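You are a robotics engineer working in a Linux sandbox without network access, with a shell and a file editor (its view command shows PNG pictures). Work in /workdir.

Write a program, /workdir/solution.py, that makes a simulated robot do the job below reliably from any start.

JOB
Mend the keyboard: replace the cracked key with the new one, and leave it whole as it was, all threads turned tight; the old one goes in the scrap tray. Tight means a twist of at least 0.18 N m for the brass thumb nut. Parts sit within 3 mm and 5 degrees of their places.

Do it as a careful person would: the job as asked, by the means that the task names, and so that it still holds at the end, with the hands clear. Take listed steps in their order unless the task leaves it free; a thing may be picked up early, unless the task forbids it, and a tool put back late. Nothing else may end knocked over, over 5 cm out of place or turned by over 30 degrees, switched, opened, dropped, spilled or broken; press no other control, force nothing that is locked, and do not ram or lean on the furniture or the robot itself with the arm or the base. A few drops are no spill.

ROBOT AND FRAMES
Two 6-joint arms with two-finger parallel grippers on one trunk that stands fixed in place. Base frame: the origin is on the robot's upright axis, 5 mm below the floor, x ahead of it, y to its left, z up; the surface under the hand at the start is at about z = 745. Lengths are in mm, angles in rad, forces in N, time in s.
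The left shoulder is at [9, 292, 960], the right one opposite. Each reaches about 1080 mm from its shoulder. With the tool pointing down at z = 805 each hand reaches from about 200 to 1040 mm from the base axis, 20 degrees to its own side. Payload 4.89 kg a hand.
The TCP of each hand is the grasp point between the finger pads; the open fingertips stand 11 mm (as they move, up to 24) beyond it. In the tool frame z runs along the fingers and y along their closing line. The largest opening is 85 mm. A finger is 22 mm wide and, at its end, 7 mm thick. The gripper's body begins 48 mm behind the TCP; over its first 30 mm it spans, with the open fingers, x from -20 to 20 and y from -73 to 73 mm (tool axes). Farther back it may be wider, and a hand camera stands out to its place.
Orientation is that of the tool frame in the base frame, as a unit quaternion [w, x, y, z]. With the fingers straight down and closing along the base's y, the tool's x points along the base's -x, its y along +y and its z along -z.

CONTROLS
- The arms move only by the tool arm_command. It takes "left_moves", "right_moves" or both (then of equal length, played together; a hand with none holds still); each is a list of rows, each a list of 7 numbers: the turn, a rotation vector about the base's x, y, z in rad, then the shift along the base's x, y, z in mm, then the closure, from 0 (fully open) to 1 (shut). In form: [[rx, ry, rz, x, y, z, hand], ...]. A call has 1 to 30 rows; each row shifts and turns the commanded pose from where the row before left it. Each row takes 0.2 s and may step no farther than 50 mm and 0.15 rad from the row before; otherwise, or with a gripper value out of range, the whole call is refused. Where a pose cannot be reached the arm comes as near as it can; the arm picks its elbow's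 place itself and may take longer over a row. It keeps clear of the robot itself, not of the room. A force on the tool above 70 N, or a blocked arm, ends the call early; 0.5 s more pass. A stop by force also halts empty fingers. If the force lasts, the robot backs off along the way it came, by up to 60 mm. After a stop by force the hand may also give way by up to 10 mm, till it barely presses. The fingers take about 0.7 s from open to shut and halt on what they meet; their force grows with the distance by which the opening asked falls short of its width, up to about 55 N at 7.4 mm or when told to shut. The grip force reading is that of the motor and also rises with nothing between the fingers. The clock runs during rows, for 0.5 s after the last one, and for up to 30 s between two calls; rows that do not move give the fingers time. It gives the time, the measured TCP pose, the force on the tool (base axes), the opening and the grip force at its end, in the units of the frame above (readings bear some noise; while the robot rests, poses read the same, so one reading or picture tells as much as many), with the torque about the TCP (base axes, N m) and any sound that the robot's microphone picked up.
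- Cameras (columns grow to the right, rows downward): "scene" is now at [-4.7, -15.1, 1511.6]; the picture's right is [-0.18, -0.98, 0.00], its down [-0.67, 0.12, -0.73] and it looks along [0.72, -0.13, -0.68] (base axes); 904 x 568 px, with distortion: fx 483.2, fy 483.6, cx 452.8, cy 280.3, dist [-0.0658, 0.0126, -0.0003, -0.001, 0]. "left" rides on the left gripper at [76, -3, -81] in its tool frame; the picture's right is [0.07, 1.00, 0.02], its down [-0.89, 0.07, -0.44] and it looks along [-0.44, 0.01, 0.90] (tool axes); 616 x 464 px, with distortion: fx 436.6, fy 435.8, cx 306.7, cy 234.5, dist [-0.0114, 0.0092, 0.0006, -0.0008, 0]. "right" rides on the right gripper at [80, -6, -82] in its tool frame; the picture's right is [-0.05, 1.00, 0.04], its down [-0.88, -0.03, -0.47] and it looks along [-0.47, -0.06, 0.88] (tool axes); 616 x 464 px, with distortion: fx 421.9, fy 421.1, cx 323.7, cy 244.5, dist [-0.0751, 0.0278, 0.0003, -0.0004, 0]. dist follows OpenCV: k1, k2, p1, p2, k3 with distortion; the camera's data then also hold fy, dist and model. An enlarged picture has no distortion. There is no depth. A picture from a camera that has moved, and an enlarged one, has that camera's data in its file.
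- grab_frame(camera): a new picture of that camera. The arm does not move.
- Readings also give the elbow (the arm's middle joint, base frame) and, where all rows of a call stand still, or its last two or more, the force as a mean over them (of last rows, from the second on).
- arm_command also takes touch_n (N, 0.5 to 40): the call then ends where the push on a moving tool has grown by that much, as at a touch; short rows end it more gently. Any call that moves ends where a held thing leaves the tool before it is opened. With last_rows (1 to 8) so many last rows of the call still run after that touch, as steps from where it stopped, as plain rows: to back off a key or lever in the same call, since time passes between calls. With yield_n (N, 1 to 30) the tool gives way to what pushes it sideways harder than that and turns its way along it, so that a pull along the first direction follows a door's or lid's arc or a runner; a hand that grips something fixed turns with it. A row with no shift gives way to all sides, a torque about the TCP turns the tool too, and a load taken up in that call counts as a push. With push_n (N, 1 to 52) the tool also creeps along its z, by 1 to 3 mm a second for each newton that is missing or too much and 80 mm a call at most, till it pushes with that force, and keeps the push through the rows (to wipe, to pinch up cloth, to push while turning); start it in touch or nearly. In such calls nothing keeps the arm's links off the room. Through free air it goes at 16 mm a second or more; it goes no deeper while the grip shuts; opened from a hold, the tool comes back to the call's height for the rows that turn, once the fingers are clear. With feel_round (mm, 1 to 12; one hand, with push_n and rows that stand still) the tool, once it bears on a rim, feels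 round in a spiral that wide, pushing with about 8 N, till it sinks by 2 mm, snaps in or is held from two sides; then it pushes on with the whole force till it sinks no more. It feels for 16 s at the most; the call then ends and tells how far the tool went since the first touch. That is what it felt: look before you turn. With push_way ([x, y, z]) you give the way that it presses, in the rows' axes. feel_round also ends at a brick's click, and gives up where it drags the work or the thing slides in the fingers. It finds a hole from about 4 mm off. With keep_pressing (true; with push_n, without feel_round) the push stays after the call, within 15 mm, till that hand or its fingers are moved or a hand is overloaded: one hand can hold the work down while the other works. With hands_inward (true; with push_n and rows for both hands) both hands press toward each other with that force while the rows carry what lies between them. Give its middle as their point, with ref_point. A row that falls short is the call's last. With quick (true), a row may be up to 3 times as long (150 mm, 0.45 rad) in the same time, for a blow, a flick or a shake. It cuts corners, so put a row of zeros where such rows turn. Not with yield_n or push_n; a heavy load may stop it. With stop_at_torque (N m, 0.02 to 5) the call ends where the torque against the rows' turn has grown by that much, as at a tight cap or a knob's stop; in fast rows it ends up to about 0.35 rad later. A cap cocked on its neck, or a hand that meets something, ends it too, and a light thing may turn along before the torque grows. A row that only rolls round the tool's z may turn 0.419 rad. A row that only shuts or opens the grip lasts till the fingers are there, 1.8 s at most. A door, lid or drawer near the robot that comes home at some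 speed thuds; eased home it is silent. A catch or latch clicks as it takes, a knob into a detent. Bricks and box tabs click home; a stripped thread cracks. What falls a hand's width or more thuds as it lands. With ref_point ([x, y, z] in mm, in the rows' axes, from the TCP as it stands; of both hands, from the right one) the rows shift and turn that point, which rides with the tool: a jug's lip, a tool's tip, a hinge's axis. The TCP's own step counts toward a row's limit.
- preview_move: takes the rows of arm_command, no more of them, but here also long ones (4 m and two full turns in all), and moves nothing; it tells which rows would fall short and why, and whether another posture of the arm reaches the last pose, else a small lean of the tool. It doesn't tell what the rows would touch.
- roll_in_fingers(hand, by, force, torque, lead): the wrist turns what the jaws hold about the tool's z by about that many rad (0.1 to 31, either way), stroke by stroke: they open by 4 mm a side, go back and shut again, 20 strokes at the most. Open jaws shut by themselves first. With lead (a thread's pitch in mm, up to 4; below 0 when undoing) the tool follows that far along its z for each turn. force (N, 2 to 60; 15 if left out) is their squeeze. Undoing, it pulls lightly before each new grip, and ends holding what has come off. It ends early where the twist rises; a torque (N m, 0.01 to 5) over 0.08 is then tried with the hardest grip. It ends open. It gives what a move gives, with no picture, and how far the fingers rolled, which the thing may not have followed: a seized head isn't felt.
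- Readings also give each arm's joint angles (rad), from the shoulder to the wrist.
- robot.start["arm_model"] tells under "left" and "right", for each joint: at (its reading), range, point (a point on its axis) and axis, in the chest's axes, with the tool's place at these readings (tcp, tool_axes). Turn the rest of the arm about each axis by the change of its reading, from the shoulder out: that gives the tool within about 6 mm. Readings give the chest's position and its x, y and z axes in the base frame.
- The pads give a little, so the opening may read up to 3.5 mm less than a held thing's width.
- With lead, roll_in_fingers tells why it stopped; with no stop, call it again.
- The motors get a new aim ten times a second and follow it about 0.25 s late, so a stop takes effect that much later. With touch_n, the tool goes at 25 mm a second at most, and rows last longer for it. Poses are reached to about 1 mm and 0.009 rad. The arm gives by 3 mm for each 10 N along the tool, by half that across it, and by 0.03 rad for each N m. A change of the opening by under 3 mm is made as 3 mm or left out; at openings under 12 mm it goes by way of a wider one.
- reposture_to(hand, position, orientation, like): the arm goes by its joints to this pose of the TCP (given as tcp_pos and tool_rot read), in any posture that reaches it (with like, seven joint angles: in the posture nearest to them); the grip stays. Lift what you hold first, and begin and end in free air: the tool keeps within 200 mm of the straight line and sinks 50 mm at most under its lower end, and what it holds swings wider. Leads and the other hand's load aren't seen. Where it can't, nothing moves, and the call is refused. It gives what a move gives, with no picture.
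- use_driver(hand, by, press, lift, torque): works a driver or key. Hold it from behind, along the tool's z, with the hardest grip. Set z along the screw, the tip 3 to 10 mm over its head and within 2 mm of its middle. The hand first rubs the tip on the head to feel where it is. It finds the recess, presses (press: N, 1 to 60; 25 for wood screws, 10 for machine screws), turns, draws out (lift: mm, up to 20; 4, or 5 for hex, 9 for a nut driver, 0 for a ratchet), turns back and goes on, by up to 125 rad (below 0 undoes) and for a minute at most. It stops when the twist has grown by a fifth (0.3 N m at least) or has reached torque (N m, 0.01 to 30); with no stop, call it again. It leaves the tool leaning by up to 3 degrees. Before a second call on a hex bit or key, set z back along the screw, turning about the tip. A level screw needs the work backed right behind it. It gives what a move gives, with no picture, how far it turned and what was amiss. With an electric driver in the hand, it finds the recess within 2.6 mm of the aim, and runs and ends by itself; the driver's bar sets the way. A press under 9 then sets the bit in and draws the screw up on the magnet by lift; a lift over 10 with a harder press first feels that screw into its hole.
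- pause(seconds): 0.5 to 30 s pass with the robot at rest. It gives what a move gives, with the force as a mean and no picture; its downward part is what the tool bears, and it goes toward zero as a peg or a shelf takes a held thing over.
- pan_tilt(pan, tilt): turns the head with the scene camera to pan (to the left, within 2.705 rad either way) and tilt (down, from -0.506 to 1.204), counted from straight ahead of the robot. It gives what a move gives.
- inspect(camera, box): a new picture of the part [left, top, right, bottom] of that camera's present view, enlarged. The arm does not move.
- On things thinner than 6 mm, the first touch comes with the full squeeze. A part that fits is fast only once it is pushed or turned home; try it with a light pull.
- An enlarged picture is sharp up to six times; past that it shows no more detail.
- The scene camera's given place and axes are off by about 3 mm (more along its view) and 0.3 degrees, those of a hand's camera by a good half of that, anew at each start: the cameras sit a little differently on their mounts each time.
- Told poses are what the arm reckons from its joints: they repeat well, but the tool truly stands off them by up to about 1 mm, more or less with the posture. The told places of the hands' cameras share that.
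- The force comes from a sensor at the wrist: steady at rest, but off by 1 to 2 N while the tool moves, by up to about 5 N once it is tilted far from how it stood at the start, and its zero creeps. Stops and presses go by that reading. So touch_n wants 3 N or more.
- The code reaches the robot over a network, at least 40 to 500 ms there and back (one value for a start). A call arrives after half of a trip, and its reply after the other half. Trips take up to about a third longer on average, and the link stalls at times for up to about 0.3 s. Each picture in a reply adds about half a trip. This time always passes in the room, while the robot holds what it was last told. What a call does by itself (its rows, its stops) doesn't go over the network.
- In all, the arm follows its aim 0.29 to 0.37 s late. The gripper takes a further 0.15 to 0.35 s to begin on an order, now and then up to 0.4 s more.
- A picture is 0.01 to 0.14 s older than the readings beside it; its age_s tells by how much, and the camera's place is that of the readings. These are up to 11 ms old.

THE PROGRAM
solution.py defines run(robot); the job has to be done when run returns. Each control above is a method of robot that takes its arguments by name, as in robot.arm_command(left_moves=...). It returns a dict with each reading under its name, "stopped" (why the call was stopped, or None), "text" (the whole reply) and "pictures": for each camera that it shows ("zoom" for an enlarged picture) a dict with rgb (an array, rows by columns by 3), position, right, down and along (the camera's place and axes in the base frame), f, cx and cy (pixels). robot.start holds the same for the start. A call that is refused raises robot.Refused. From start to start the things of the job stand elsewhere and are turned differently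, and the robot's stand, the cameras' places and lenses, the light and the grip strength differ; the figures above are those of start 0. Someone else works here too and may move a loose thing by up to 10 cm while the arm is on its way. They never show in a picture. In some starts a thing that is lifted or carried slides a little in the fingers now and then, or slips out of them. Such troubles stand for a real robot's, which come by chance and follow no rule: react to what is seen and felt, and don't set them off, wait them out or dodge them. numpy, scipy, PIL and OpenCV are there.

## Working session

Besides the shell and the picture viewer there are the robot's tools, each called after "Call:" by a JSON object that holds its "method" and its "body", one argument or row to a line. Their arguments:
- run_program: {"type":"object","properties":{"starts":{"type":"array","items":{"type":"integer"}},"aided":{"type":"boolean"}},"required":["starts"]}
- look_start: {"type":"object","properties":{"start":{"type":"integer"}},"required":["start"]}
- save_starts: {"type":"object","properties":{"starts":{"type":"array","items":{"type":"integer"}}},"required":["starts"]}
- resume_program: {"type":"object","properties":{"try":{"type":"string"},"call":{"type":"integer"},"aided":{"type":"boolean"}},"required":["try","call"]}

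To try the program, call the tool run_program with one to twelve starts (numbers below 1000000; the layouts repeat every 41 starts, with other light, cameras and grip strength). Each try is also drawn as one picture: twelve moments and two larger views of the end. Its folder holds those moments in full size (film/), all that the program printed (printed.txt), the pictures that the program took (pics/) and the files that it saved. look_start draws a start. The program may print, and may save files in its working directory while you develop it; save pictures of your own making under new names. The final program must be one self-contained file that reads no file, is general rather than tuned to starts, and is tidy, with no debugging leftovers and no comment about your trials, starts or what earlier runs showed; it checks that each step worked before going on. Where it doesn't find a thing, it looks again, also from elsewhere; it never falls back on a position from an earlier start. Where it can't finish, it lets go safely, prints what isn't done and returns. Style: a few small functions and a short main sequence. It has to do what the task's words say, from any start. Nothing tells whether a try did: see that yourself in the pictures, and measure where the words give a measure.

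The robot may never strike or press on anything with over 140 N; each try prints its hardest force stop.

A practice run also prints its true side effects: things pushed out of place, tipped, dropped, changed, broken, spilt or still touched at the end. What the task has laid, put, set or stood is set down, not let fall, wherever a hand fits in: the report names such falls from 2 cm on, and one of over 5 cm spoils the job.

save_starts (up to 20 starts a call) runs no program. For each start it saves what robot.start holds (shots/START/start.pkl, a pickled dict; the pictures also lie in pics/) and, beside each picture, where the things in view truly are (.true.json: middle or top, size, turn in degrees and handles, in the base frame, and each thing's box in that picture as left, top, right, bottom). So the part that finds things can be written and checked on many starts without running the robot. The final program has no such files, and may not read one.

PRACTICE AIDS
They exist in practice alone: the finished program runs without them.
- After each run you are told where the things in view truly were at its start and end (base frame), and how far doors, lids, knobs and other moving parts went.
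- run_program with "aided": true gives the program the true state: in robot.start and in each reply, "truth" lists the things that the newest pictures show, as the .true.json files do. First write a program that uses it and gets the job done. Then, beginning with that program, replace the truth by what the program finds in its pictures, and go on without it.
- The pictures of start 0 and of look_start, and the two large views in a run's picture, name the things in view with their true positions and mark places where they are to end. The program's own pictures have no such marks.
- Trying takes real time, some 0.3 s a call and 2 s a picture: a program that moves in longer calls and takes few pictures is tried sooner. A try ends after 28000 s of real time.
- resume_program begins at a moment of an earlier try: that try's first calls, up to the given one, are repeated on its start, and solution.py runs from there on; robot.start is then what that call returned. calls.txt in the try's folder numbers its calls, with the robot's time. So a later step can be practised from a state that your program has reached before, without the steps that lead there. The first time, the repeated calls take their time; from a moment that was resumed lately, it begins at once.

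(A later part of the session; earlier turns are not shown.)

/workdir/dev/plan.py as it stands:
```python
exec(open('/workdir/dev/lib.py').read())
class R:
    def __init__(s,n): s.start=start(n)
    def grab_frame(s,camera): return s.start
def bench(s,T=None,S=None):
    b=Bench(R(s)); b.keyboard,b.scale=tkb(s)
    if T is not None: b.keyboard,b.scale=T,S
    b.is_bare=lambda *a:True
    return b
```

```bash
cd /workdir && cat src/40_bench*
```

```text
# ---------------------------------------------------------------- the bench

class Part:
    """A loose thing: where it is, where it belongs, which face it lies on and the ways to hold it."""

    def __init__(self, name, faces, scale, seat=np.eye(4), entry=0, spare=False):
        self.name, self.faces, self.scale, self.spare = name, faces, scale, spare
        self.kind, self.seat, self.entry = faces[0].shape, scaled(seat, scale), scale * entry
        self.turns = [turn(z=yaw) for yaw in np.arange(0, 2 * PI, PI / 2 if self.kind is NUT else PI)]
        self.pose, self.known, self.hold = None, False, None
        self.screwed, self.tight = self.kind is NUT, self.kind is not NUT
        self.lie_on(0)

    def lie_on(self, face):
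        self.face, (self.shape, width, depth, holds, self.period, self.favour) = face, self.faces[face]
        self.width, self.depth, self.corners = (self.scale * size for size in (width, depth, self.shape.corners))
        self.height = -self.corners[0, 2]
        self.grips = [turn(z=spin) @ tool_at([x, 0, 11 * abs(pitch) - self.depth], yaw, [0, pitch, 0]) @ shift(z=-fingertip(self.width))
                      for spin in np.arange(0, PI, max(self.period, PI / 4)) for (x, pitch), yaw in product(holds, (0, PI))]

    def next_face(self):
        """The face that comes next on the way to upright, and its frame in that of the present one."""
        face = self.face - 1 if self.kind is NUT else 0
        return face, scaled(self.shape.roll @ inv(self.faces[face].shape.roll), self.scale)

    def as_before(self, pose):
        """Of the poses that look like this one, that which is turned most as the part last was."""
        change = 0 if self.pose is None else wrap(heading(self.pose) - heading(pose))
        return pose @ turn(z=self.period * round(change / self.period))

    def gap(self, pose, frame, corners):
        """Seen from above, how far the part's middle line would be from the box with these corners in that frame."""
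        points = carry(inv(frame) @ pose, np.linspace(self.corners[0], self.corners[-1], 15) * [1, 0, 0])
        return np.maximum(corners[0] - points, points - corners[-1])[:, :2].max(1).min()


class Bench:
    """The keyboard, its parts and the arms that work on them."""

    def __init__(self, robot):
        self.robot, self.arms, self.parts = robot, [Arm(robot, side) for side in ("left", "right")], []
        self.scene = self.overview = self.keyboard = self.seen = self.scale = None

    def add(self, name, faces, **details):
        part = Part(name, faces, self.scale, **details)
        if not part.spare:
            part.pose, part.known = self.keyboard @ part.seat, True
        self.parts.append(part)
        return part

    def at(self, x, y, z):
        return self.keyboard @ shift(*self.scale * np.array([x, y, z]))

    # -- getting to know the bench

    def find_keyboard(self):
        """Look for the keyboard with the scene camera, turning the head if need be."""
        for arm in self.arms:
            arm.move(shift(z=arm.rest[2, 3] - arm.tool[2, 3]) @ arm.tool)
            arm.move(arm.rest)
        for pan in None, 0, 0.5, -0.5:
            if pan is not None:
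                self.robot.pan_tilt(pan=pan, tilt=0.85)
            self.scene = Camera(self.robot, "scene")
            self.overview = self.scene.look()
            guesses = search([self.overview], KEYBOARD, [680, 0, 745 - TABLE_LEVEL], 400, np.arange(0.92, 1.13, 0.04), 4)
            pose, scale, quality = best_fit([self.overview], KEYBOARD, guesses, [5, 5, 0, 0, 0, 0.05, 0.05], WIDE)
            log('scene keyboard', place(pose), heading(pose), scale, quality)  #dev
            if quality > 0.4:
                self.keyboard, self.scale = pose, scale
                return
        raise Trouble("the keyboard was not found")

    def keyboard_in(self, view):
        """Where the keyboard seems to be in one view."""
        guesses = search([view], KEYBOARD, place(self.keyboard), 30, [self.scale], 2, 3)
        return best_fit([view], KEYBOARD, guesses, [3, 3, 5, 0, 0, 0.02])[0]

    def calibrate_hand(self, arm, scale_freedom):
        """Find how the hand's camera truly sits by viewing the keyboard. Returns the keyboard's pose and scale."""
        point, freedom = place(self.at(0, -70, 0)), [9, 9, 9, 0, 0, 0.05, scale_freedom]
        views = self.survey(arm, point, [(-2.4, 360, 0), (0.8, 360, 0)])
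        poses = [self.keyboard_in(view) for view in views]
        if not poses:
            raise Trouble("the keyboard is out of reach")
        offset = (place(poses[-1]) - place(poses[0])) / 2
        correction, sight = shift(*offset @ views[0].eye[:3, :3]), place(poses[0]) - place(views[0].eye)
        views += self.survey(arm, point, [(2.4, 170, 0), (0, 230, -0.45), (0, 230, 0.45), (-0.8, 170, 0)])
        for view in views:
            view.eye = view.eye @ correction
        guesses = [(shift(*offset + k * sight) @ poses[0], (1 + k) * self.scale) for k in {-scale_freedom, 0, scale_freedom}]
        pose, scale, _ = best_fit(views, KEYBOARD, guesses, freedom, (4, 3, 2))
        pose, scale, quality = fit(views, KEYBOARD, pose, scale, freedom + [1] * 3 + [0.001] * 3, np.geomspace(4, 1, 10))
        log('calibrate', arm.side, len(views), place(pose), heading(pose), scale, quality, mils(np.eye(4), inv(camera_pose(views[0].picture)) @ views[0].eye))  #dev
        keep('cal', views, KEYBOARD, pose, scale)  #dev
        arm.camera.error = inv(camera_pose(views[0].picture)) @ views[0].eye
        if quality < 0.3:
            raise Trouble("the keyboard was not recognised")
        return pose, scale

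    def calibrate(self):
        """Measure the keyboard, and make the three cameras agree on it."""
        near, far = self.arms_by_distance(place(self.keyboard))
        self.keyboard, self.scale = self.calibrate_hand(near, 0.025)
        self.calibrate_hand(far, 0)
        self.rest()
        view = self.scene.look(carry(self.keyboard, KEYBOARD.corners))
        view.eye = shift(*place(self.keyboard) - place(self.keyboard_in(view))) @ view.eye
        fit([view], KEYBOARD, self.keyboard, self.scale, [0] * 7 + [1, 1, 1.5] + [0.001] * 3)
        self.scene.error = inv(camera_pose(view.picture)) @ view.eye
        log('scene error', mils(np.eye(4), self.scene.error))  #dev
        keep('cal', [view], KEYBOARD, self.keyboard, self.scale)  #dev
        return True

    # -- moving about

    def clearance(self, arm, tool, load=None):
        """How far the arm and its load stay from the leaflet stand behind the keyboard; below 0 if out of reach."""
        links = arm.links(tool)
        if links is None:
            return -np.inf
        points = links if load is None else np.vstack([links, carry(tool, load)])
        x, y, z = carry(inv(self.at(0, 0, TABLE_LEVEL)), points).T
        gaps = np.max([abs(x) - 340, z - 290, 100 + 0.43 * z - 0.9 * y, y - 390], axis=0)
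        return np.min(gaps - 45 * (np.arange(len(points)) < len(links)))

    def hover(self, tool, load=None):
        """The tool's pose raised so that its load, or the fingers, pass over the keyboard."""
        lowest = tool[2, 3] - 42 if load is None else carry(tool, load)[:, 2].min()
        return shift(z=max(self.at(0, 0, 32)[2, 3] - lowest, 0)) @ tool

    def travel(self, arm, goal):
        """Go to the goal, over the leaflet stand where it is in the way, with the other arm at rest."""
        if goal is not arm.rest:
            self.rest(but=arm)
        load = arm.load and carry(arm.load.hold, arm.load.corners)
        line = arm.path(self.hover(arm.tool, load), goal)
        lifts = [next((z for z in range(0, 300, 20) if self.clearance(arm, shift(z=z) @ pose, load) > 0), 0) for pose in line]
        stops = [arm.tool] + [shift(z=z) @ pose for z, pose in zip(maximum_filter1d(lifts, 3), line)] + [goal]
        legs = [arm.path(a, b, 20 if arm.load else 40)[1:] for a, b in zip(stops, stops[1:]) if not np.allclose(a, b)]
        stopped = arm.follow(sum(legs, [arm.tool]))
        log('travel', arm.side, place(goal), 'lift', max(lifts), 'miss', mils(goal, arm.tool), stopped)  #dev
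        if stopped or norm(place(arm.tool) - place(goal)) > 15:
            raise Trouble(f"the {arm.side} arm's way was blocked")

    def rest(self, but=None):
        for arm in self.arms:
            if arm is not but and norm(place(arm.tool) - place(arm.rest)) > 20:
                self.travel(arm, arm.rest)

    def others(self, part):
        return [other for other in self.parts if other is not part and other.known]

    def is_free(self, part, points, margin):
        """Whether the points keep the margin from the keyboard and the other parts."""
        things = [(BODY, self.keyboard)] + [(other.shape, other.pose) for other in self.others(part) if other.kind is not TRAY]
        return not any(shape.touches(carry(inv(pose), points) / self.scale, margin) for shape, pose in things)

    def effort(self, arm, part, grip, pose):
        """How awkward it is for the arm to hold the part at the pose; infinite if it can't."""
        tool, load = pose @ grip, carry(inv(grip), part.corners)
        room = min(self.clearance(arm, tool), self.clearance(arm, shift(z=25) @ self.hover(tool, load)))
        lean = norm(lean_and_yaw(tool)[0])
        if room < -20 or lean > 1:
            return np.inf
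        hand = carry(tool, np.vstack([fingers(round(part.width + 8)).points, WRIST])) + 2 * UP
        short = next((z for z in (0, part.depth - 4) if self.is_home(part, pose) or self.is_free(part, hand + z * UP, 2)), np.inf)
        return (max(20 - room, 0) + max(-20 * room, 0) + 50 * lean + 8 * short
                + 0.2 * abs(grip[0, 3]) + 0.02 * norm(place(tool) - arm.base) + abs(arm.roll(tool)))

    def stance(self, arm, part, grip):
        """The part's pose once it is gripped: level, but a key close to the keyboard tipped away from it."""
        tips = (0, -0.2, 0.2, -0.4, 0.4) if part.kind is KEY and not self.is_home(part, part.pose) else (0,)
        middle, roll = shift(z=-part.depth / 2), 0 if part.face else np.arcsin(part.pose[2, 1])
        return min((part.pose @ middle @ turn(x=tip - roll) @ inv(middle) for tip in tips),
                   key=lambda pose: self.effort(arm, part, grip, pose))

    def plan(self, part, goals, arms, start=None):
        """The least effort of taking the part to one of the goals, and the arm, grip and goal for it."""
        ways = [(np.inf, None)]
        for arm, grip in product(arms, part.grips):
            pose = self.stance(arm, part, grip) if start is None else start
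            first = self.effort(arm, part, grip, pose)
            if first < np.inf:
                ways += [(first + self.effort(arm, part, grip, goal) + 3 * abs(arm.roll(pose @ grip) - arm.roll(goal @ grip)),
                          (arm, grip, goal)) for goal in goals]
        return min(ways, key=lambda way: way[0])

    # -- looking

    def survey(self, arm, point, stations):
        """Views of the point from the stations (roll of the wrist, distance, sideways lean) that the arm reaches."""
        views, bearing = [], arm.bearing(tool_at(point, 0))
        for roll, distance, sideways in stations:
            tools = [tool_at(point, bearing + roll, carry(turn(z=bearing), [sideways, -outward, 0]))
                     @ shift(0.35 * distance - 78, 0, 81 - 0.94 * distance) for outward in np.arange(0, 0.8, 0.1)]
            tool = next((tool for tool in tools if self.clearance(arm, tool) > 0), None)
            if tool is not None:
                self.travel(arm, tool)
                arm.open(85)
                views.append(arm.camera.look())
        return views

    def arms_by_distance(self, point):
        return sorted(self.arms, key=lambda arm: norm(arm.base - point))

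    def close_views(self, part, point):
        """Views of the point from several sides, by the nearest hand that can take them."""
        for arm in self.arms_by_distance(point):
            views = self.survey(arm, point, [(roll, 220 + 0.6 * part.corners.max(), 0) for roll in (-1.9, 0, 1.9)])
            if len(views) > 1:
                return views
        return []

    def may_be(self, part, views, pose):
        """Whether what is at the pose can be the part: not its twin, not inside something else, and with its marks."""
        middle, home = carry(pose, [part.corners.mean(0)]), self.is_home(part, pose)
        x, y, z = carry(inv(self.keyboard), middle[0]) / self.scale
        if abs(x) < 110 and -225 < y < 75 and z < (-22 if home else -10) or not (home or self.is_free(part, middle, 0)):
            return False
        if any(twin.kind is part.kind and part.gap(pose, twin.pose, twin.corners) < 0 for twin in self.others(part)):
            return False
        if part.kind is NUT and not home:
            points = carry(pose, self.scale * part.shape.points)
            return self.is_free(part, points, -3) and (z < -30 or not self.is_free(part, points - 10 * UP, 0))
        if part.kind is BOARD and part.face:
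            return reads_along(views, pose, self.scale) == (part.face == 1)
        return part.shape is not KEY or has_ivory(views, pose, self.scale) == part.spare

    def sightings(self, part, views, point, radius, floors, face):
        """Likely places for the part on this face, near the point and on one of the floors: quality, face and pose."""
        part.lie_on(face)
        guesses = [] if part.pose is None or face else [self.keyboard @ part.seat]
        for floor in floors:
            centre = [*point[:2], self.at(0, 0, floor)[2, 3] + part.height]
            poses = [part.as_before(pose) for pose, _ in search(views, part.shape, centre, radius, [self.scale], 2.5, 40)]
            poses = [pose for pose in poses if self.may_be(part, views, pose)][:4]
            guesses += poses + [pose @ turn(z=PI) for pose in poses if part.period > PI]
            guesses += [] if part.pose is None else [shift(*centre) @ turn(z=heading(part.pose))]
        freedom = [5, 5, 7, 0.1, 0.1, 0.05] if len(views) > 1 else [5, 5, 2, 0, 0, 0.05]
        fits = [fit(views, part.shape, guess, self.scale, freedom, WIDE + FINE[2:]) for guess in guesses]
        return [(part.favour * quality, face, pose) for pose, _, quality in fits if self.may_be(part, views, pose)]

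    def spot(self, part, views, point, radius, floors):
        """The best of the sightings on any face."""
        found = [one for face in range(len(part.faces)) if views for one in self.sightings(part, views, point, radius, floors, face)]
        spotted(self, part, views, found, point)  #dev
        return max(found, key=lambda one: one[0], default=(0, 0, None))

    def whereabouts(self, part):
        """Points near which to look for the part: where it last was, where the scene camera spots it, then all round."""
        if part.pose is not None:
            yield np.r_[place(part.pose)[:2], self.at(0, 0, -20)[2, 3]]
        self.rest()
        sides = [place(self.at(x, -50, TABLE_LEVEL)) for x in (300, -300)]
        views = [self.scene.look(side + 330 * np.array([[1, 0, 0], [0, 1, 0], [-1, 0, 0], [0, -1, 0]])) for side in sides]
        found = [self.spot(part, [view], side, 200, [TABLE_LEVEL + 3]) for view, side in zip(views, sides)]
        yield from (place(pose) for quality, _, pose in sorted(found, key=lambda one: -one[0]) if quality > 0.2)
        yield from (place(self.at(x, y, -20)) for x, y in product((200, 400, 0, -200, -400), (-10, -180)))

    def locate(self, part):
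        """Find the part, on the table or on the keyboard, unless its place is known."""
        if part.known:
            return
        for point in self.whereabouts(part):
            handled = part.pose is not None and abs(carry(inv(self.keyboard), point)[0]) < 180
            floors = [TABLE_LEVEL + 3, -30, -12, 0, 14] if handled else [TABLE_LEVEL + 3]
            quality, face, pose = self.spot(part, self.close_views(part, point), point, 125, floors)
            if quality > 0.35:
                part.pose, part.known = pose, True
                part.lie_on(face)
                return
        raise Trouble(f"the {part.name} was not found")

    def look(self, arm, part):
        """Views of the part by the hand's camera and by the scene camera, both tied to the keyboard."""
        hand, scene = arm.camera.look(), self.scene.look(carry(part.pose, part.corners), arm)
        self.seen = fit([hand], BODY, self.keyboard, self.scale, [1, 1, 0.5, 0, 0, 0.003], FINE[1:])[0]
        fit([scene], BODY, self.seen, self.scale, [0] * 7 + [1.5, 1.5], FINE[1:])
        log('look', mils(np.eye(4), inv(self.keyboard @ part.seat) @ self.seen @ part.seat), place(inv(camera_pose(scene.picture) @ self.scene.error) @ scene.eye))  #dev
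        keep('seat', [hand, scene], BODY, self.seen, self.scale, self.keyboard)  #dev
        return [hand, scene]

    def confirm(self, views, part, freedom, sags=(0,)):
        """Correct the part's pose by the views; it counts as lost if it isn't there."""
        pose, _, quality = best_fit(views, part.shape, [(shift(z=-sag) @ part.pose, self.scale) for sag in sags], freedom)
        log('confirm', part.name, round(quality, 2), 'moved', mils(np.eye(4), inv(part.pose) @ pose), error(part, pose))  #dev
        keep('conf', views, part.shape, pose, self.scale, part.pose)  #dev
        if quality < 0.27:
            part.known = False
            raise Trouble(f"the {part.name} is not where it was")
        part.pose, part.known = pose, True

    def is_bare(self, part, spot):
        """Whether the table showed one even colour round the spot where the part would lie."""
        foot = np.dstack(np.meshgrid(np.linspace(-1, 1, 30) * (part.corners.max() + 10), np.arange(-20, 21, 5), 0))
        colours = sample(self.overview.image, self.overview.pixels(carry(spot, foot)))
        return np.percentile(norm(colours - np.median(colours, axis=(0, 1)), axis=2), 95) < 0.45

    def parking(self, part, tilt=np.eye(4)):
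        """Poses for the part on free places of the table beside the keyboard; the nearest are kept for the nuts."""
        columns = (-180, -210) if part.kind is NUT else np.arange(-240, -400, -50) - abs(part.shape.corners).max()
        spots = [self.at(x, y, TABLE_LEVEL) for y, x in product(range(-175, 25, 28), columns)]
        spots = [spot for spot in spots if all(part.gap(spot, other.pose, other.corners) > 36 for other in self.others(part))]
        spots = [spot for spot in spots if self.is_bare(part, spot)] or spots
        return [spot @ about @ shift(z=-carry(tilt, part.corners)[:, 2].min()) @ tilt for spot, about in product(spots, part.turns)]

    # -- handling

    def is_home(self, part, pose):
        return norm(place(inv(self.keyboard @ part.seat) @ pose)[:2]) < 5

    def opening(self, part):
        """How wide to open for the part: a key's neighbours leave the fingers little room."""
        return part.width + (max(15.3 * self.scale - 12, 3.2) if part.shape is KEY and self.is_home(part, part.pose) else 8)

    def take(self, arm, part, grip):
        """Grip the part, unscrew it if need be, and lift it."""
        self.travel(arm, self.hover(self.stance(arm, part, grip) @ grip))
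        arm.open(self.opening(part))
        self.confirm(self.look(arm, part), part, [3, 3, 0.7, 0, 0, 0.02], (0, -5) if part.screwed else (0,))
        tool = self.stance(arm, part, grip) @ grip
        arm.settle(self.hover(tool))
        if arm.lower(tool, gently=8, force=5) > part.depth - 3:
            part.known = False
            raise Trouble(f"the fingers met something over the {part.name}")
        part.hold = inv(shift(z=arm.tool[2, 3] - tool[2, 3]) @ grip)
        if part.screwed:
            part.tight = False
            arm.twist(-1, torque=0.6)
        arm.open(0)
        log('grip', part.name, arm.width, part.width)  #dev
        if abs(arm.width - part.width) > 4:
            part.known = False
            raise Trouble(f"the fingers missed the {part.name}")
        if part.screwed:
            arm.move(shift(z=3) @ arm.tool, stride=0.4)
        arm.load, part.screwed = part, False
        if arm.move(self.hover(arm.tool, carry(part.hold, part.corners)), stride=5, touch_n=15):
            arm.load, part.screwed = None, part.shape is NUT
            raise Trouble(f"the {part.name} is stuck")

    def carry_over(self, arm, goal):
        part = arm.load
        self.travel(arm, self.hover(goal @ inv(part.hold), carry(part.hold, part.corners)))
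        part.pose = arm.tool @ part.hold

    def release(self, arm, part):
        """Let go, draw back, and see where the part has come to lie."""
        arm.load = None
        arm.open(self.opening(part))
        arm.move(self.hover(arm.tool), stride=12)
        self.confirm(self.look(arm, part), part, [3, 3, 2, 0.02, 0.02, 0.02])

    def lay(self, arm, goal):
        part = arm.load
        self.carry_over(arm, goal)
        if arm.lower(shift(z=-10) @ goal @ inv(part.hold), gently=25) > 28:
            raise Trouble(f"something is in the way of the {part.name}")
        part.pose = goal
        self.release(arm, part)

    def insert(self, arm, goal):
        """Bring the held part down over its pins, stud or slots."""
        part = arm.load
        slack = 10.5 * self.scale if part.shape is NUT else 7
        for _ in range(3):
            self.carry_over(arm, goal)
            self.confirm(self.look(arm, part), part, [2, 0.7, 3, 0.003, 0.05, 0.005], (0, 4))
            part.hold = inv(arm.tool) @ part.pose
            tool = self.seen @ inv(self.keyboard) @ goal @ inv(part.hold)
            arm.settle(self.hover(tool, carry(part.hold, part.corners)))
            log('aligned', mils(tool, arm.tool), error(part, arm.tool @ part.hold, True))  #dev
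            for radius in 0, 1.5, 2, 2.5:
                if radius and part.shape is NUT:
                    arm.send(np.zeros((5, 6)), push_n=5, feel_round=3)
                elif radius:
                    arm.wiggle(radius)
                if arm.lower(shift(z=tool[2, 3] - 4 - arm.tool[2, 3]) @ arm.tool, part.entry + 8, 6 if radius else 4) < 4 + slack:
                    part.pose = goal
                    return
        raise Trouble(f"the {part.name} does not go into its place")

    def screw_on(self, arm, nut):
        """Grip the nut anew, deep and true to its stud, and turn it tight."""
        arm.load, nut.screwed = None, True
        arm.open(self.opening(nut))
        point = place(self.seen @ nut.seat) + (6 - nut.depth + fingertip(nut.width)) * UP
        arm.settle(tool_at(point, lean_and_yaw(arm.tool)[1]))
        nut.tight = "rose" in arm.twist(1, torque=0.3)

    def mount(self, arm, goal):
        part = arm.load
        self.insert(arm, goal)
        if part.shape is NUT:
            self.screw_on(arm, part)
        self.release(arm, part)
        log('mounted', part.name, mils(np.eye(4), inv(self.seen @ part.seat) @ part.pose))  #dev

    def let_go(self):
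        """Lay down what the hands hold and lift them clear."""
        for arm in self.arms:
            if arm.load:
                part = arm.load
                self.lay(arm, min(self.stopovers(part), key=lambda spot: self.effort(arm, part, inv(part.hold), spot)))
            elif self.parts and self.hover(arm.tool)[2, 3] > arm.tool[2, 3] + 5:
                arm.open(arm.width + 5 * (arm.closure == 1))
                arm.move(self.hover(arm.tool), stride=12)

    def withdraw(self):
        """Move the hands clear; a part that can't be laid in a free place is set down where it is."""
        with suppress(Trouble):
            self.let_go()
        for arm in self.arms:
            with suppress(Trouble):
                if arm.load:
                    arm.lower(shift(z=-400) @ arm.tool, gently=0)
                    self.release(arm, arm.load)
        with suppress(Trouble):
            self.rest()

    def stopovers(self, part):
        """Places to lay the part down on its way; a key or the board can also stand across the keyboard's cheeks."""
        across = [self.at(x, 45, -6) @ shift(z=part.height) for x in {KEY: [-35, 35], BOARD: [0]}.get(part.shape, [])]
        return self.parking(part) + [spot @ about for spot, about in product(across, part.turns)]

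    def bring(self, part, goals, finish, arms=None):
        """Take the part to one of the goals, by way of a stopover if no one grip serves for both ends."""
        ways = [(*self.plan(part, goals, arms or self.arms), finish)]
        for stop in self.stopovers(part) if ways[0][0] > 140 else []:
            effort, way = self.plan(part, [stop], self.arms)
            ways.append((effort + self.plan(part, goals, arms or self.arms, stop)[0], way, self.lay))
        _, way, finish = min(ways, key=lambda way: way[0])
        if not way:
            raise Trouble(f"the {part.name} or its place is out of reach")
        arm, grip, goal = way
        log('== bring', part.name, arm.side, 'lean', lean_and_yaw(goal @ grip)[0], 'to', place(inv(self.keyboard) @ goal))  #dev
        self.take(arm, part, grip)
        finish(arm, goal)

    def swing_over(self, nut):
        """Turn a fallen nut a quarter towards upright by swinging the hand."""
        def lay_turned(arm, goal):
            nut.hold = nut.hold @ frame
            nut.lie_on(face)
            self.lay(arm, goal @ frame)

        face, frame = nut.next_face()
        self.bring(nut, self.parking(nut, inv(frame))[::5], lay_turned)

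    def hand_over(self, part):
        """Right a fallen key or board: one hand holds it up, and the other takes it by its top."""
        def pass_on(_, goal):
            self.carry_over(giver, goal)
            part.pose, part.hold = part.pose @ frame, part.hold @ frame
            part.lie_on(face)
            grip = min(part.grips, key=lambda grip: self.effort(taker, part, grip, part.pose))
            taker.open(part.width + 20)
            taker.move(part.pose @ grip @ shift(z=-100))
            taker.move(part.pose @ grip, stride=5, touch_n=5)
            taker.open(0)
            if abs(taker.width - part.width) > 4:
                taker.open(part.width + 20)
                raise Trouble(f"the {taker.side} hand missed the {part.name}")
            giver.load, taker.load, part.hold = None, part, inv(grip)
            giver.open(giver.width + 12)
            giver.move(giver.tool @ shift(z=-100), stride=12)

        face, frame = part.next_face()
        giver, taker = self.arms_by_distance(place(part.pose))
        meeting = shift(480, 0, self.at(0, 0, 260)[2, 3]) @ turn(z=0.6) @ turn(x=np.sign(giver.base[1]) * PI / 4)
        goals = [meeting @ about @ inv(frame) for about in part.turns]
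        self.bring(part, [goal for goal in goals if goal[2, 2] > 0], pass_on, [giver])

    # -- the steps of the job: each tells whether it is done, and works towards that if it isn't

    def take_off(self, part):
        done = part.gap(part.pose, self.keyboard, self.scale * BODY.corners) > 0
        return done or self.bring(part, self.parking(part), self.lay)

    def put_on(self, part):
        if part.face:
            return self.swing_over(part) if part.kind is NUT else self.hand_over(part)
        miss = step_between(np.eye(4), inv(self.seen @ part.seat) @ part.pose)
        done = np.all(abs(miss) < [0.08, 0.04, PI if part.shape is NUT else 0.04, 2.5, 2.5, 3.5]) and part.tight
        turns = part.turns if part.shape is NUT else [np.eye(4)]
        return done or self.bring(part, [self.keyboard @ part.seat @ about for about in turns], self.mount)

    def scrap(self, part, tray):
        def lay_in_tray(arm, goal):
            inside = inv(tray.pose) @ goal
            self.carry_over(arm, goal)
            self.confirm(self.look(arm, tray), tray, [3, 3, 0.5, 0, 0, 0.02])
            self.lay(arm, tray.pose @ inside)
            self.confirm(self.look(arm, tray), tray, [3, 3, 0.5, 0, 0, 0.02])

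        corners = carry(inv(tray.pose) @ part.pose, part.corners)
        done = np.all(abs(corners[:, :2]) < tray.corners[-1, :2]) and corners[:, 2].mean() < 0
        return done or self.bring(part, [tray.pose @ about @ shift(10 * self.scale, y, part.height - 22 * self.scale)
                                         for about, y in product(part.turns, (-8, 8))], lay_in_tray)
```

```bash
cd /workdir && cat dev/spy.py dev/ed.py dev/L.sh dev/R.sh dev/dry.py dev/pick.py dev/lib.py; ls runs | tail -30; ls shots
```

```text
# ---- development only
import pickle as _pk, time as _tm
np.set_printoptions(suppress=True, precision=1, linewidth=200)
_S = dict(t=0, truth={}, first={}, n=0, robot=None, seen={})
def log(*a):
    if _S['robot'] is None: return
    with open('log.txt', 'a') as f:
        f.write('%4d %5.0f ' % (_S.get('calls', 0), _S['t']) + ' '.join('%.3f' % x if isinstance(x, float) else str(x) for x in a) + '\n')
def mils(a, b):
    return step_between(a, b) * [1e3, 1e3, 1e3, 1, 1, 1]
def _note(d):
    _S['t'] = d.get('time', _S['t'])
    if d.get('truth') and d.get('pictures'):
        _S['truth'] = d['truth']
        for t in d['truth']: _S['first'].setdefault(t['name'], t)
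    for k in d:
        if 'sound' in k and d[k]: log('   SOUND', d[k])
    if d.get('stopped') and 'as much as was asked' not in d['stopped'] and 'roll' not in str(d.keys()): log('   STOP', d['stopped'][:150])
def spy(robot):
    _S['robot'] = robot
    _note(robot.start)
    if 'left_tcp_pos' not in robot.start: robot.start.update({k: v for k, v in robot.pause(seconds=0.5).items() if k != 'pictures'})
    for name in ('arm_command', 'inspect', 'roll_in_fingers', 'grab_frame', 'pan_tilt', 'pause', 'preview_move', 'reposture_to'):
        def wrapped(_f=getattr(robot, name), **kw):
            d = _f(**kw); _S['calls'] = _S.get('calls', 0) + 1; _note(d); return d
        setattr(robot, name, wrapped)
def error(part, pose, fresh=False):
    if not _S['truth'] or fresh: return ''
    c = carry(pose, part.corners.mean(0))
    ts = [t for t in _S['truth'] if part.name.split()[0] in t['name']]
    if not ts: return 'no truth'
    t = min(ts, key=lambda t: norm(c - t['centre']))
    return 'ERR %s tilt %s' % ((c - t['centre']) @ pose[:3, :3], t['tilt'])
def keep(tag, views, shape, pose, scale, prior=None):
    if _S['robot'] is None: return
    name = ([k for k, v in globals().items() if v is shape and k.isupper()] + [f'{k}[{i}].shape' for k, v in globals().items() if k.endswith('_FACES') for i, f in enumerate(v) if f.shape is shape])[0]
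    _S['n'] += 1
    vs = [(dict(v.picture, rgb=cv2.imencode('.jpg', v.picture['rgb'], [1, 97])[1]), v.eye, v.tool, v.width) for v in views]
    with open('fits.pkl', 'ab') as f:
        _pk.dump((_S.get('calls', 0), tag, vs, name, pose, scale, prior, _S['truth']), f)
def spotted(b, part, views, found, point):
    if not found: return log('spotted nothing', part.name)
    q, face, pose = max(found, key=lambda f: f[0]); part.lie_on(face)
    log('spotted', part.name, len(views), 'face', face, place(inv(b.keyboard) @ pose), heading(inv(b.keyboard) @ pose), ' '.join('%.2f' % max([0] + [f[0] for f in found if f[1] == k]) for k in range(len(part.faces))), error(part, pose))
    keep('spot', views, part.shape, pose, b.scale, dict(point=point, kb=b.keyboard, index=b.parts.index(part), parts=[(p.name, p.face, p.pose, p.known) for p in b.parts]))
def final():
    log('END cpu', _tm.process_time())
def sub(name,*pairs):
    import glob
    p=glob.glob(f'/workdir/src/{name}*')[0]; s=open(p).read()
    for a,b in zip(pairs[::2],pairs[1::2]):
        if isinstance(a,tuple):
            i=s.index(a[0]); j=s.index(a[1],i+1) if a[1] else len(s); s=s[:i]+b+s[j:]
        else:
            assert s.count(a)==1,(s.count(a),a); s=s.replace(a,b)
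    open(p,'w').write(s)
#!/bin/bash
# L.sh run pattern
for d in /workdir/runs/$1*; do echo "## $(basename $d)"; grep -E "$2" $d/log.txt | sed 's/\[ */[/g; s/  */ /g; s/\. / /g; s/\.\]/]/g' | cut -c1-${3:-150}; done
#!/bin/bash
# R.sh run from to [pattern]
awk -v a=$2 -v b=$3 '$1>=a && $1<=b' /workdir/runs/$1/log.txt | grep -E "${4:-.}" | sed 's/\[ */[/g; s/  */ /g; s/\. / /g; s/\.\]/]/g' | cut -c1-${5:-140}; echo
exec(open('/workdir/dev/plan.py').read())
TR=pickle.load(open('/workdir/dev/trays.pkl','rb'))
seed=int(sys.argv[1]); rng=np.random.default_rng(seed)
def dry(s,amp):
    T,S=tkb(s); D=shift(*amp*rng.uniform(-1,1,3)*[25,60,8])@T@turn(z=amp*rng.uniform(-.1,.1)); k=1+amp*(rng.uniform(.94,1.09)/S-1)
    b=bench(s,D,S*k); b.seen=b.keyboard; out=[]
    o=s if not amp else int(rng.integers(20)); To,So=tkb(o)
    def rel(P): Q=inv(To)@P; Q[:3,3]*=b.scale/So; return D@Q
    def locate(p):
        if not p.known: p.pose,p.known=rel(TR[o][p.shape is KEY]),True
    def take(arm,part,grip):
        arm.load=part; part.hold=inv(grip); st=b.stance(arm,part,grip)
        out.append('%s%s%d%s'%(part.name[0:3],arm.side[0].upper(),b.clearance(arm,st@grip),'~'*int(abs(st[2,1])>.1)))
    def lay(arm,goal):
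        p=arm.load; p.pose=goal; p.tight=True; arm.load=None; out[-1]+='/%d'%b.clearance(arm,goal@inv(p.hold))
    b.locate,b.take,b.lay,b.mount=locate,take,lay,lay
    b.find_keyboard=b.calibrate=b.let_go=b.carry_over=b.confirm=b.look=lambda *a:True
    try:
        for st in repair_steps(b): persist(b,*st)
        r=''
    except Trouble as t: r=str(t)
    if r or any('-' in x for x in out) or (not amp and heading(T)>0): print(s,o,place(D).round(),'%.2f'%heading(D),' '.join(out),r,flush=True)
for s in range(20):
    if seed==0 or heading(tkb(s)[0])>0 or s%3==seed%3: dry(s,seed>0)
# pick.py run:call[:tag] ...   overlays of chosen fits
exec(open('/workdir/dev/lib.py').read())
ims=[]
for a in sys.argv[1:]:
    run,call,*tag=a.split(':')
    for f in fits(run):
        if f['call']==int(call) and (f['tag'] in tag if tag else f['tag']!='seat'):
            for v in views(f):
                im=draw(v,[(f['shape'],f['pose'],f['sc'])]); cv2.putText(im,f"{run} {f['call']} {f['tag']}",(5,20),0,.7,(0,255,255),2); ims.append(im)
n=len(ims); cols=min(n,3) if n<=6 else 4 if n<=16 else 5
grid(ims,cols,size=(520,390) if n<=6 else (440,330) if n<=16 else (360,270))
import sys,glob,pickle,time,json
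sys.path.insert(0,'/workdir/dev')
import vis
for f in sorted(glob.glob('/workdir/src/*.py')): exec(compile(open(f).read(),f,'exec'))
exec(open("/workdir/dev/spy.py").read())
np.set_printoptions(suppress=True,precision=2,linewidth=200)
def tkb(s):
    o,y,sc=vis.true_frame(s); return shift(*o)@turn(z=y),sc
def load(s):
    V=pickle.load(open(sorted(glob.glob(f'/workdir/runs/*_start{s}/views.pkl'))[-1],'rb'))
    return {k:View(*v) for k,v in V.items()}
def draw(view,items,k=1,crop=None,gamma=.7):
    im=(255*(view.picture['rgb']/255.)**gamma).astype('u1')[...,::-1]
    im=cv2.resize(im,None,fx=k,fy=k,interpolation=cv2.INTER_CUBIC)
    for shape,pose,sc in items:
        i,p,a,sg=edges(view,shape,pose,sc)
        for q,s in zip(view.pixels(p),sg):
            cv2.circle(im,tuple(np.round(((q+.5)*k-.5)*16).astype(int)),16,(255,255,0) if s==0 else (0,255,0),-1,cv2.LINE_AA,4)
    return im
def grid(ims,cols,out='/tmp/a.png',size=None):
    if size: ims=[cv2.resize(i,size,interpolation=cv2.INTER_AREA) for i in ims]
    ims=ims+[0*ims[0]]*(-len(ims)%cols)
    cv2.imwrite(out,np.vstack([np.hstack(ims[i:i+cols]) for i in range(0,len(ims),cols)]))
def edge_report(shape,cases,minn=20,skip=lambda k:False):
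    """per edge: outward offset and z offset"""
    lab=[]
    j=0
    for k,(o,z0,z1,t) in enumerate(shape.prisms):
        for e in range(len(o)):
            for zz in (z0,z1):
                d=unit(o[(e+1)%len(o)]-o[e])
                while j<len(shape.points) and shape.points[j,2]==zz and np.allclose(shape.tangents[j,:2],d):
                    lab.append((k,e if len(o)==4 else -1,zz)); j+=1
    A={}
    for v,pose,sc in cases:
        idx,px,n,g,w=match(v,shape,pose,sc,2.0)
        P=shape.points[idx];out=np.cross(shape.tangents[idx],UP)
        f=lambda Q:((v.pixels(carry(pose,sc*Q))-px)*n).sum(1)
        r=f(P);J=np.c_[f(P+out)-r,f(P+UP)-r,f(P+[1,0,0])-r,f(P+[0,1,0])-r]
        for i,a,b,c in zip(idx,J,r,w): A.setdefault(lab[i],[]).append([*a,b,c])
    res={}
    for k in sorted(A):
        M=np.array(A[k])
        if len(M)<minn or skip(k): continue
        J=M[:,:4] if k[1]<0 else M[:,:2]; x=np.zeros(J.shape[1])
        for wd in (3,2,1,1,.6,.6,.6):
            w=M[:,5]/(1+((M[:,4]+J@x)/wd)**2)**2; x=-np.linalg.solve((J.T*w)@J+.1*np.eye(len(x)),(J.T*w)@M[:,4])
        o=shape.prisms[k[0]][0]
        if k[1]<0: c=o.mean(0); s=f'r{norm(o[0]-c)+x[0]:.2f} c({c[0]+x[2]:.2f},{c[1]+x[3]:.2f})'
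        else: s=['y0','x1','y1','x0'][k[1]]+'=%.1f'%[o[0,1]-x[0],o[1,0]+x[0],o[2,1]+x[0],o[0,0]-x[0]][k[1]]
        res.setdefault(k[0],[]).append(f'{s} z{k[2]+x[1]:.1f} q{w.mean():.1f}')
    for k in res: print(k,' | '.join(res[k]))
def undist(p):
    K=np.array([[p['f'],0,p['cx']],[0,p['fy'],p['cy']],[0,0,1]]);K2=K.copy();K2[1,1]=K[0,0]
    return dict(p,rgb=cv2.undistort(p['rgb'],K,np.array(p['dist']),None,K2))
def start(s): return pickle.load(open(f'/workdir/shots/{s%41}/start.pkl','rb'))
def fits(run):
    out=[]
    with open(glob.glob(f'/workdir/runs/{run}*/fits.pkl')[0] if not run[-1].isdigit() or '_' not in run else f'/workdir/runs/{run}/fits.pkl','rb') as f:
        while True:
            try: c,tag,vs,name,pose,sc,prior,tr=pickle.load(f)
            except EOFError: break
            out.append(dict(call=c,tag=tag,raw=vs,name=name,shape=eval(name),pose=pose,sc=sc,prior=prior,truth=tr))
    return out
def views(f): return [View(dict(p,rgb=cv2.imdecode(p['rgb'],1)),e,t,w) for p,e,t,w in f['raw']]
def orth(v,P,S,z,ra,rb,res=.1,grid=10):
    pic=dict(v.picture,position=place(v.eye),right=v.eye[:3,0],down=v.eye[:3,1],along=v.eye[:3,2])
    return vis.ortho(pic,carry(P,S*np.array([0,0,z])),S*P[:3,0],S*P[:3,1],ra,rb,res=res,grid=grid)
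def zoom(v,shape,pose,sc,r=30,k=7,marks=True):
    x,y=v.pixels(carry(pose,sc*shape.corners.mean(0))).astype(int)
    p=dict(v.picture); p['rgb']=np.pad(p['rgb'],((r,r),(r,r),(0,0)))[y:y+2*r,x:x+2*r]; p['cx']-=x-r; p['cy']-=y-r
    return draw(View(p,v.eye,v.tool,v.width),[(shape,pose,sc)]*marks,k)
015_start9
016_start3
017_start3
018_start4
019_start0
019_start1
019_start16
019_start2
019_start3
019_start4
019_start7
019_start9
020_start2
021_start11
021_start13
021_start3
022_start10
022_start11
022_start12
022_start13
022_start2
022_start5
022_start6
022_start8
023_start12
023_start3
024_start3
025_start3
026_start3
027_start12
0
1
10
11
12
13
14
15
16
17
18
19
2
3
4
5
6
7
8
9
```

```bash
cd /workdir && ls runs/022_start5/pics | head -12; cat runs/022_start5/pics/$(ls runs/022_start5/pics | grep json | sed -n 4p) | head -c 600; echo; cat dev/respot.py; dev/L.sh 02 'scene keyboard|calibrate' 120 | head -70
```

```text
000_left.json
000_left.png
000_right.json
000_right.png
000_scene.json
000_scene.png
001_left.json
001_left.png
002_right.json
002_right.png
008_scene.json
008_scene.png
{"position": [573.4, 295.7, 1178.4], "right": [0.0281, 0.9962, 0.0832], "down": [0.9146, -0.0591, 0.4], "along": [0.4034, 0.065, -0.9127], "f": 439.8, "cx": 301.4, "cy": 233.2, "fy": 439.6, "dist": [-0.0199, 0.0211, 0.0006, 0.0, 0], "model": "radial", "age_s": 0.084}
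# respot.py run[:call] ... : run Bench.spot again on saved close views
exec(open('/workdir/dev/plan.py').read())
def respot(run,f):
    s=int(run.split('start')[1]); b=bench(s); F=fits(run) if not isinstance(f['prior'],dict) else None
    pr=f['prior']
    if F:
        b.keyboard=[x for x in F if x['tag']=='cal'][0]['pose']; b.scale=f['sc']; repair_steps(b)
        for p in b.parts: p.known=False
        part=b.parts[dict(NUT=2,BOARD=0,RAIL=3,KEY=5,TRAY=6)[f['name']]]; point=pr
    else:
        b.keyboard,b.scale=pr['kb'],f['sc']; repair_steps(b); point=pr['point']; part=b.parts[pr['index']]
        for p,(n,face,pose,known) in zip(b.parts,pr['parts']): p.lie_on(face); p.pose,p.known=pose,known
    return b,part,views(f),point
def spotted(b,part,vs,found,point):
    if not found: return print('nothing')
    q,face,pose=max(found,key=lambda f:f[0]); part.lie_on(face)
    print(part.name,'face',face,place(inv(b.keyboard)@pose).round(),'%.2f |'%heading(inv(b.keyboard)@pose),' '.join('%.2f'%max([0]+[f[0] for f in found if f[1]==k]) for k in range(len(part.faces))),error(part,pose),flush=True)
    IMS.extend(draw(v,[(part.shape,pose,b.scale)]) for v in vs)
IMS=[]
if __name__=='__main__':
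  for a in sys.argv[1:]:
    run,*call=a.split(':')
    for f in fits(run):
        if f['tag']=='spot' and len(f['raw'])>1 and (f['call']==int(call[0]) if call else f['name']!='TRAY'):
            b,part,vs,point=respot(run,f); _S['truth']=f['truth']; print(run,f['call'],end=' ')
            handled = part.pose is not None and abs(carry(inv(b.keyboard), point)[0]) < 180
            b.spot(part,vs,point,125,[TABLE_LEVEL + 3, -30, -12, 0, 14] if handled else [TABLE_LEVEL + 3])
  grid(IMS[:12],3,size=(520,390))
## 020_start2
## 021_start11
 8 11 scene keyboard [602.2 152.5 804.8] -1.663 0.978 0.684
 20 48 calibrate left 6 [611.6 153 794.2] -1.663 1.002 0.615 [0.1 -0.7 0.1 1.9 -0.8 0.2]
 33 86 calibrate right 6 [611 152.4 793.6] -1.666 1.002 0.509 [-0.4 -0.4 -0.3 -0.2 1.1 2.2]
## 021_start13
 8 9 scene keyboard [686.4 191.8 804.8] -1.381 0.971 0.672
 20 43 calibrate left 6 [697.1 191.8 795.4] -1.376 0.995 0.644 [-3 3.1 0.4 -0.3 -0.7 -0.9]
 33 78 calibrate right 6 [697.2 192 794.9] -1.375 0.995 0.631 [1.2 1.9 0 -0.2 1.9 -2.9]
## 021_start3
 8 11 scene keyboard [711.1 -128.4 804.8] 1.688 1.090 0.704
 20 48 calibrate right 6 [706.5 -129.5 806.3] 1.684 1.085 0.630 [-1.9 -1.2 0.5 0.2 2.4 2.4]
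 33 89 calibrate left 6 [706.2 -129.6 804.9] 1.683 1.085 0.559 [1.9 0.9 0.1 1 -0.8 -0.6]
## 022_start10
 8 11 scene keyboard [581.1 168.5 804.8] -1.605 0.958 0.655
 20 49 calibrate left 6 [591.1 175 798.2] -1.605 0.977 0.565 [0.2 2.4 0.2 1.5 -0.1 1.9]
 33 89 calibrate right 6 [591 174.3 798.1] -1.605 0.977 0.609 [1.2 4.3 -0.7 0.4 3.3 0.4]
## 022_start11
 8 11 scene keyboard [602.2 152.5 804.8] -1.663 0.978 0.683
 20 49 calibrate left 6 [611.5 152.9 794.5] -1.663 1.001 0.615 [0.2 -0.3 0.3 1.9 -0.7 0.3]
 33 87 calibrate right 6 [610.9 152.4 793.7] -1.666 1.001 0.512 [-0.5 -0.2 -0.2 -0.3 1.1 2.5]
## 022_start12
 8 11 scene keyboard [563.8 155.4 804.8] -1.319 0.927 0.665
 20 49 calibrate left 6 [572.7 152.1 789.8] -1.320 0.942 0.571 [-2.1 1.6 0.5 0.1 -1.9 -3.6]
 33 88 calibrate right 6 [572.6 151.7 789.6] -1.321 0.942 0.625 [1.3 -1.3 -0.9 1.9 1.2 0.7]
## 022_start13
 8 9 scene keyboard [686.4 191.8 804.8] -1.381 0.971 0.672
 20 43 calibrate left 6 [697 191.8 795.3] -1.376 0.993 0.648 [-3 2.8 0.4 -0.2 -0.6 -0.6]
 33 79 calibrate right 6 [697.2 191.8 795.1] -1.375 0.993 0.629 [0 2.4 0 -0.4 1.8 -2.9]
## 022_start2
 8 9 scene keyboard [584.8 99.7 804.8] -1.383 1.086 0.672
 20 44 calibrate left 6 [580.8 100.1 808.3] -1.384 1.073 0.615 [-0.5 0.1 0 1.1 -1.4 -2 ]
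 33 79 calibrate right 6 [580.5 98.8 807.6] -1.388 1.073 0.613 [-0.1 0.7 0.6 -0.4 4.6 0.1]
## 022_start5
 8 9 scene keyboard [650 95.4 804.8] -1.352 1.024 0.675
 20 43 calibrate left 6 [652.7 97.5 800.2] -1.353 1.026 0.631 [-0.1 -0.1 -0.2 1.9 -0.2 -1.4]
 33 78 calibrate right 6 [652.8 98.6 799.3] -1.347 1.026 0.462 [-1.9 0.6 -0.2 1.3 0.8 0.7]
## 022_start6
 8 11 scene keyboard [722.9 27.6 804.8] -1.604 0.934 0.639
 20 47 calibrate left 6 [724.6 32.1 796.5] -1.599 0.939 0.605 [-4.7 -0.7 -0.5 0.2 -1 -2.8]
 33 85 calibrate right 6 [724.6 31.2 795.6] -1.605 0.939 0.541 [1.2 0.1 0.1 0.6 2.9 1.2]
## 022_start8
 8 10 scene keyboard [698.1 140.4 804.8] -1.786 0.975 0.610
 20 47 calibrate left 6 [690.9 134.2 805.9] -1.781 0.959 0.595 [0.8 -1.2 -0.6 2 0.1 0.8]
 33 86 calibrate right 6 [691 134.2 805.7] -1.780 0.959 0.627 [3 -0.1 -0.3 -0.2 3.4 -1.4]
## 023_start12
 8 11 scene keyboard [563.8 155.4 804.8] -1.319 0.927 0.656
 20 48 calibrate left 6 [572.6 152.1 789.8] -1.320 0.941 0.570 [-2.1 1.4 0.4 0.1 -1.9 -3.5]
 33 86 calibrate right 6 [572.6 151.7 789.8] -1.321 0.941 0.626 [1.1 -1.4 -0.8 1.9 1.2 0.7]
## 023_start3
 8 11 scene keyboard [711.2 -128.4 804.8] 1.688 1.090 0.704
 20 48 calibrate right 6 [706.4 -129.5 806.2] 1.684 1.086 0.628 [-1.6 -1 0.7 0.1 2.5 2.3]
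 33 89 calibrate left 6 [706.2 -129.7 804.7] 1.683 1.086 0.562 [2.1 0.3 -0.1 1 -0.8 -0.7]
## 024_start3
 8 811 scene keyboard [711.2 -128.5 804.8] 1.688 1.090 0.687
 20 848 calibrate right 6 [706.5 -129.7 806.2] 1.685 1.086 0.641 [-0.9 -0.5 0.3 0 2.5 2.6]
 33 889 calibrate left 6 [706.1 -129.5 805 ] 1.682 1.086 0.554 [1.7 0.7 0.4 0.9 -0.7 -1.1]
## 025_start3
 8 811 scene keyboard [711.2 -128.5 804.8] 1.688 1.090 0.684
 20 848 calibrate right 6 [706.3 -129.4 806.5] 1.684 1.086 0.637 [-1.9 -0.6 0.6 -0.1 2.4 2.1]
 33 890 calibrate left 6 [706.2 -129.3 804.9] 1.680 1.086 0.560 [1.2 1.6 0.9 0.7 -0.9 -1 ]
## 026_start3
 8 811 scene keyboard [711.2 -128.5 804.8] 1.688 1.090 0.684
 20 848 calibrate right 6 [706.5 -129.4 805.9] 1.683 1.084 0.636 [-1.1 -1.2 0.5 0.2 2.4 3 ]
 33 889 calibrate left 6 [706.2 -129.4 805 ] 1.681 1.084 0.559 [1.3 1.5 0.9 0.8 -0.9 -0.7]
## 027_start12
 8 689 scene keyboard [563.8 155.3 804.8] -1.319 0.927 0.647
 20 726 calibrate left 6 [572.7 151.9 790.2] -1.321 0.942 0.573 [-1.6 0.3 0.4 0.5 -1.6 -3.6]
 33 765 calibrate right 6 [572.5 151.8 789.5] -1.321 0.942 0.605 [-0.1 -1.4 -0.7 2 0.7 0.7]
```

```bash
cd /workdir && time OMP_NUM_THREADS=1 python3 dev/dry.py 0
```

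```text
0 0 [ 754. -271.  807.] 1.42 namR47/38 thuR62/28 thuR67/44 stoR64/35 craR56/59 craL12/49 newR52/50 stoR35/64 thuR28/62 thuR44/67 namR38/47 
1 1 [ 771. -222.  804.] 1.78 namR49/17 thuR42/18 thuR50/5 stoR30/0 craR39/20 newL87~/40 newR34/43 stoR0/30 thuR18/42 thuR5/50 namR17/49 
3 3 [ 705. -130.  806.] 1.69 namR49/37 thuR56/27 thuR69/42 stoR67/32 craR49/12 newR48/51 stoR32/67 thuR27/56 thuR42/69 namR37/49 
4 4 [ 771. -155.  799.] 1.78 namR39/34 thuR43/16 thuR57/10 stoR42/11 craR41/47 craL41/75 newL50/34 newR44/47 stoR11/42 thuR16/43 thuR10/57 namR34/39 
9 9 [ 720. -154.  805.] 1.40 namR41/52 thuR70/46 thuR65/28 stoR73/33 craR62/64 craL53/34 newR43/57 stoR33/73 thuR46/70 thuR28/65 namR52/41 
15 15 [718.   5. 798.] 1.72 namR31/51 thuR68/20 thuR59/30 stoR50/47 craL30/49 newL49/24 stoR47/50 thuR20/68 thuR30/59 namR51/31 
16 16 [ 789. -140.  801.] 1.42 namR23/56 thuR69/35 thuR55/43 stoR65/57 craR61/62 craL20/49 newL21~/35 newR63/55 stoR57/65 thuR35/69 thuR43/55 namR56/23 
17 17 [ 772. -294.  796.] 1.70 namR61/22 thuR43/21 thuR50/19 stoR34/4 craR43/28 newR30/45 stoR4/34 thuR21/43 thuR19/50 namR22/61 
18 18 [ 782. -178.  797.] 1.32 namR43/58 thuR68/20 thuR61/55 stoR76/39 craR54/64 craL21/34 newR18~/48 stoR39/76 thuR20/68 thuR55/61 namR58/43 
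19 19 [ 795. -120.  800.] 1.61 namR27/33 thuR55/24 thuR47/22 stoR43/28 craR44/46 craL41/57 newR16/26 stoR28/43 thuR24/55 thuR22/47 namR33/27 
real	1m14.443s
user	1m14.272s
sys	0m0.079s
```

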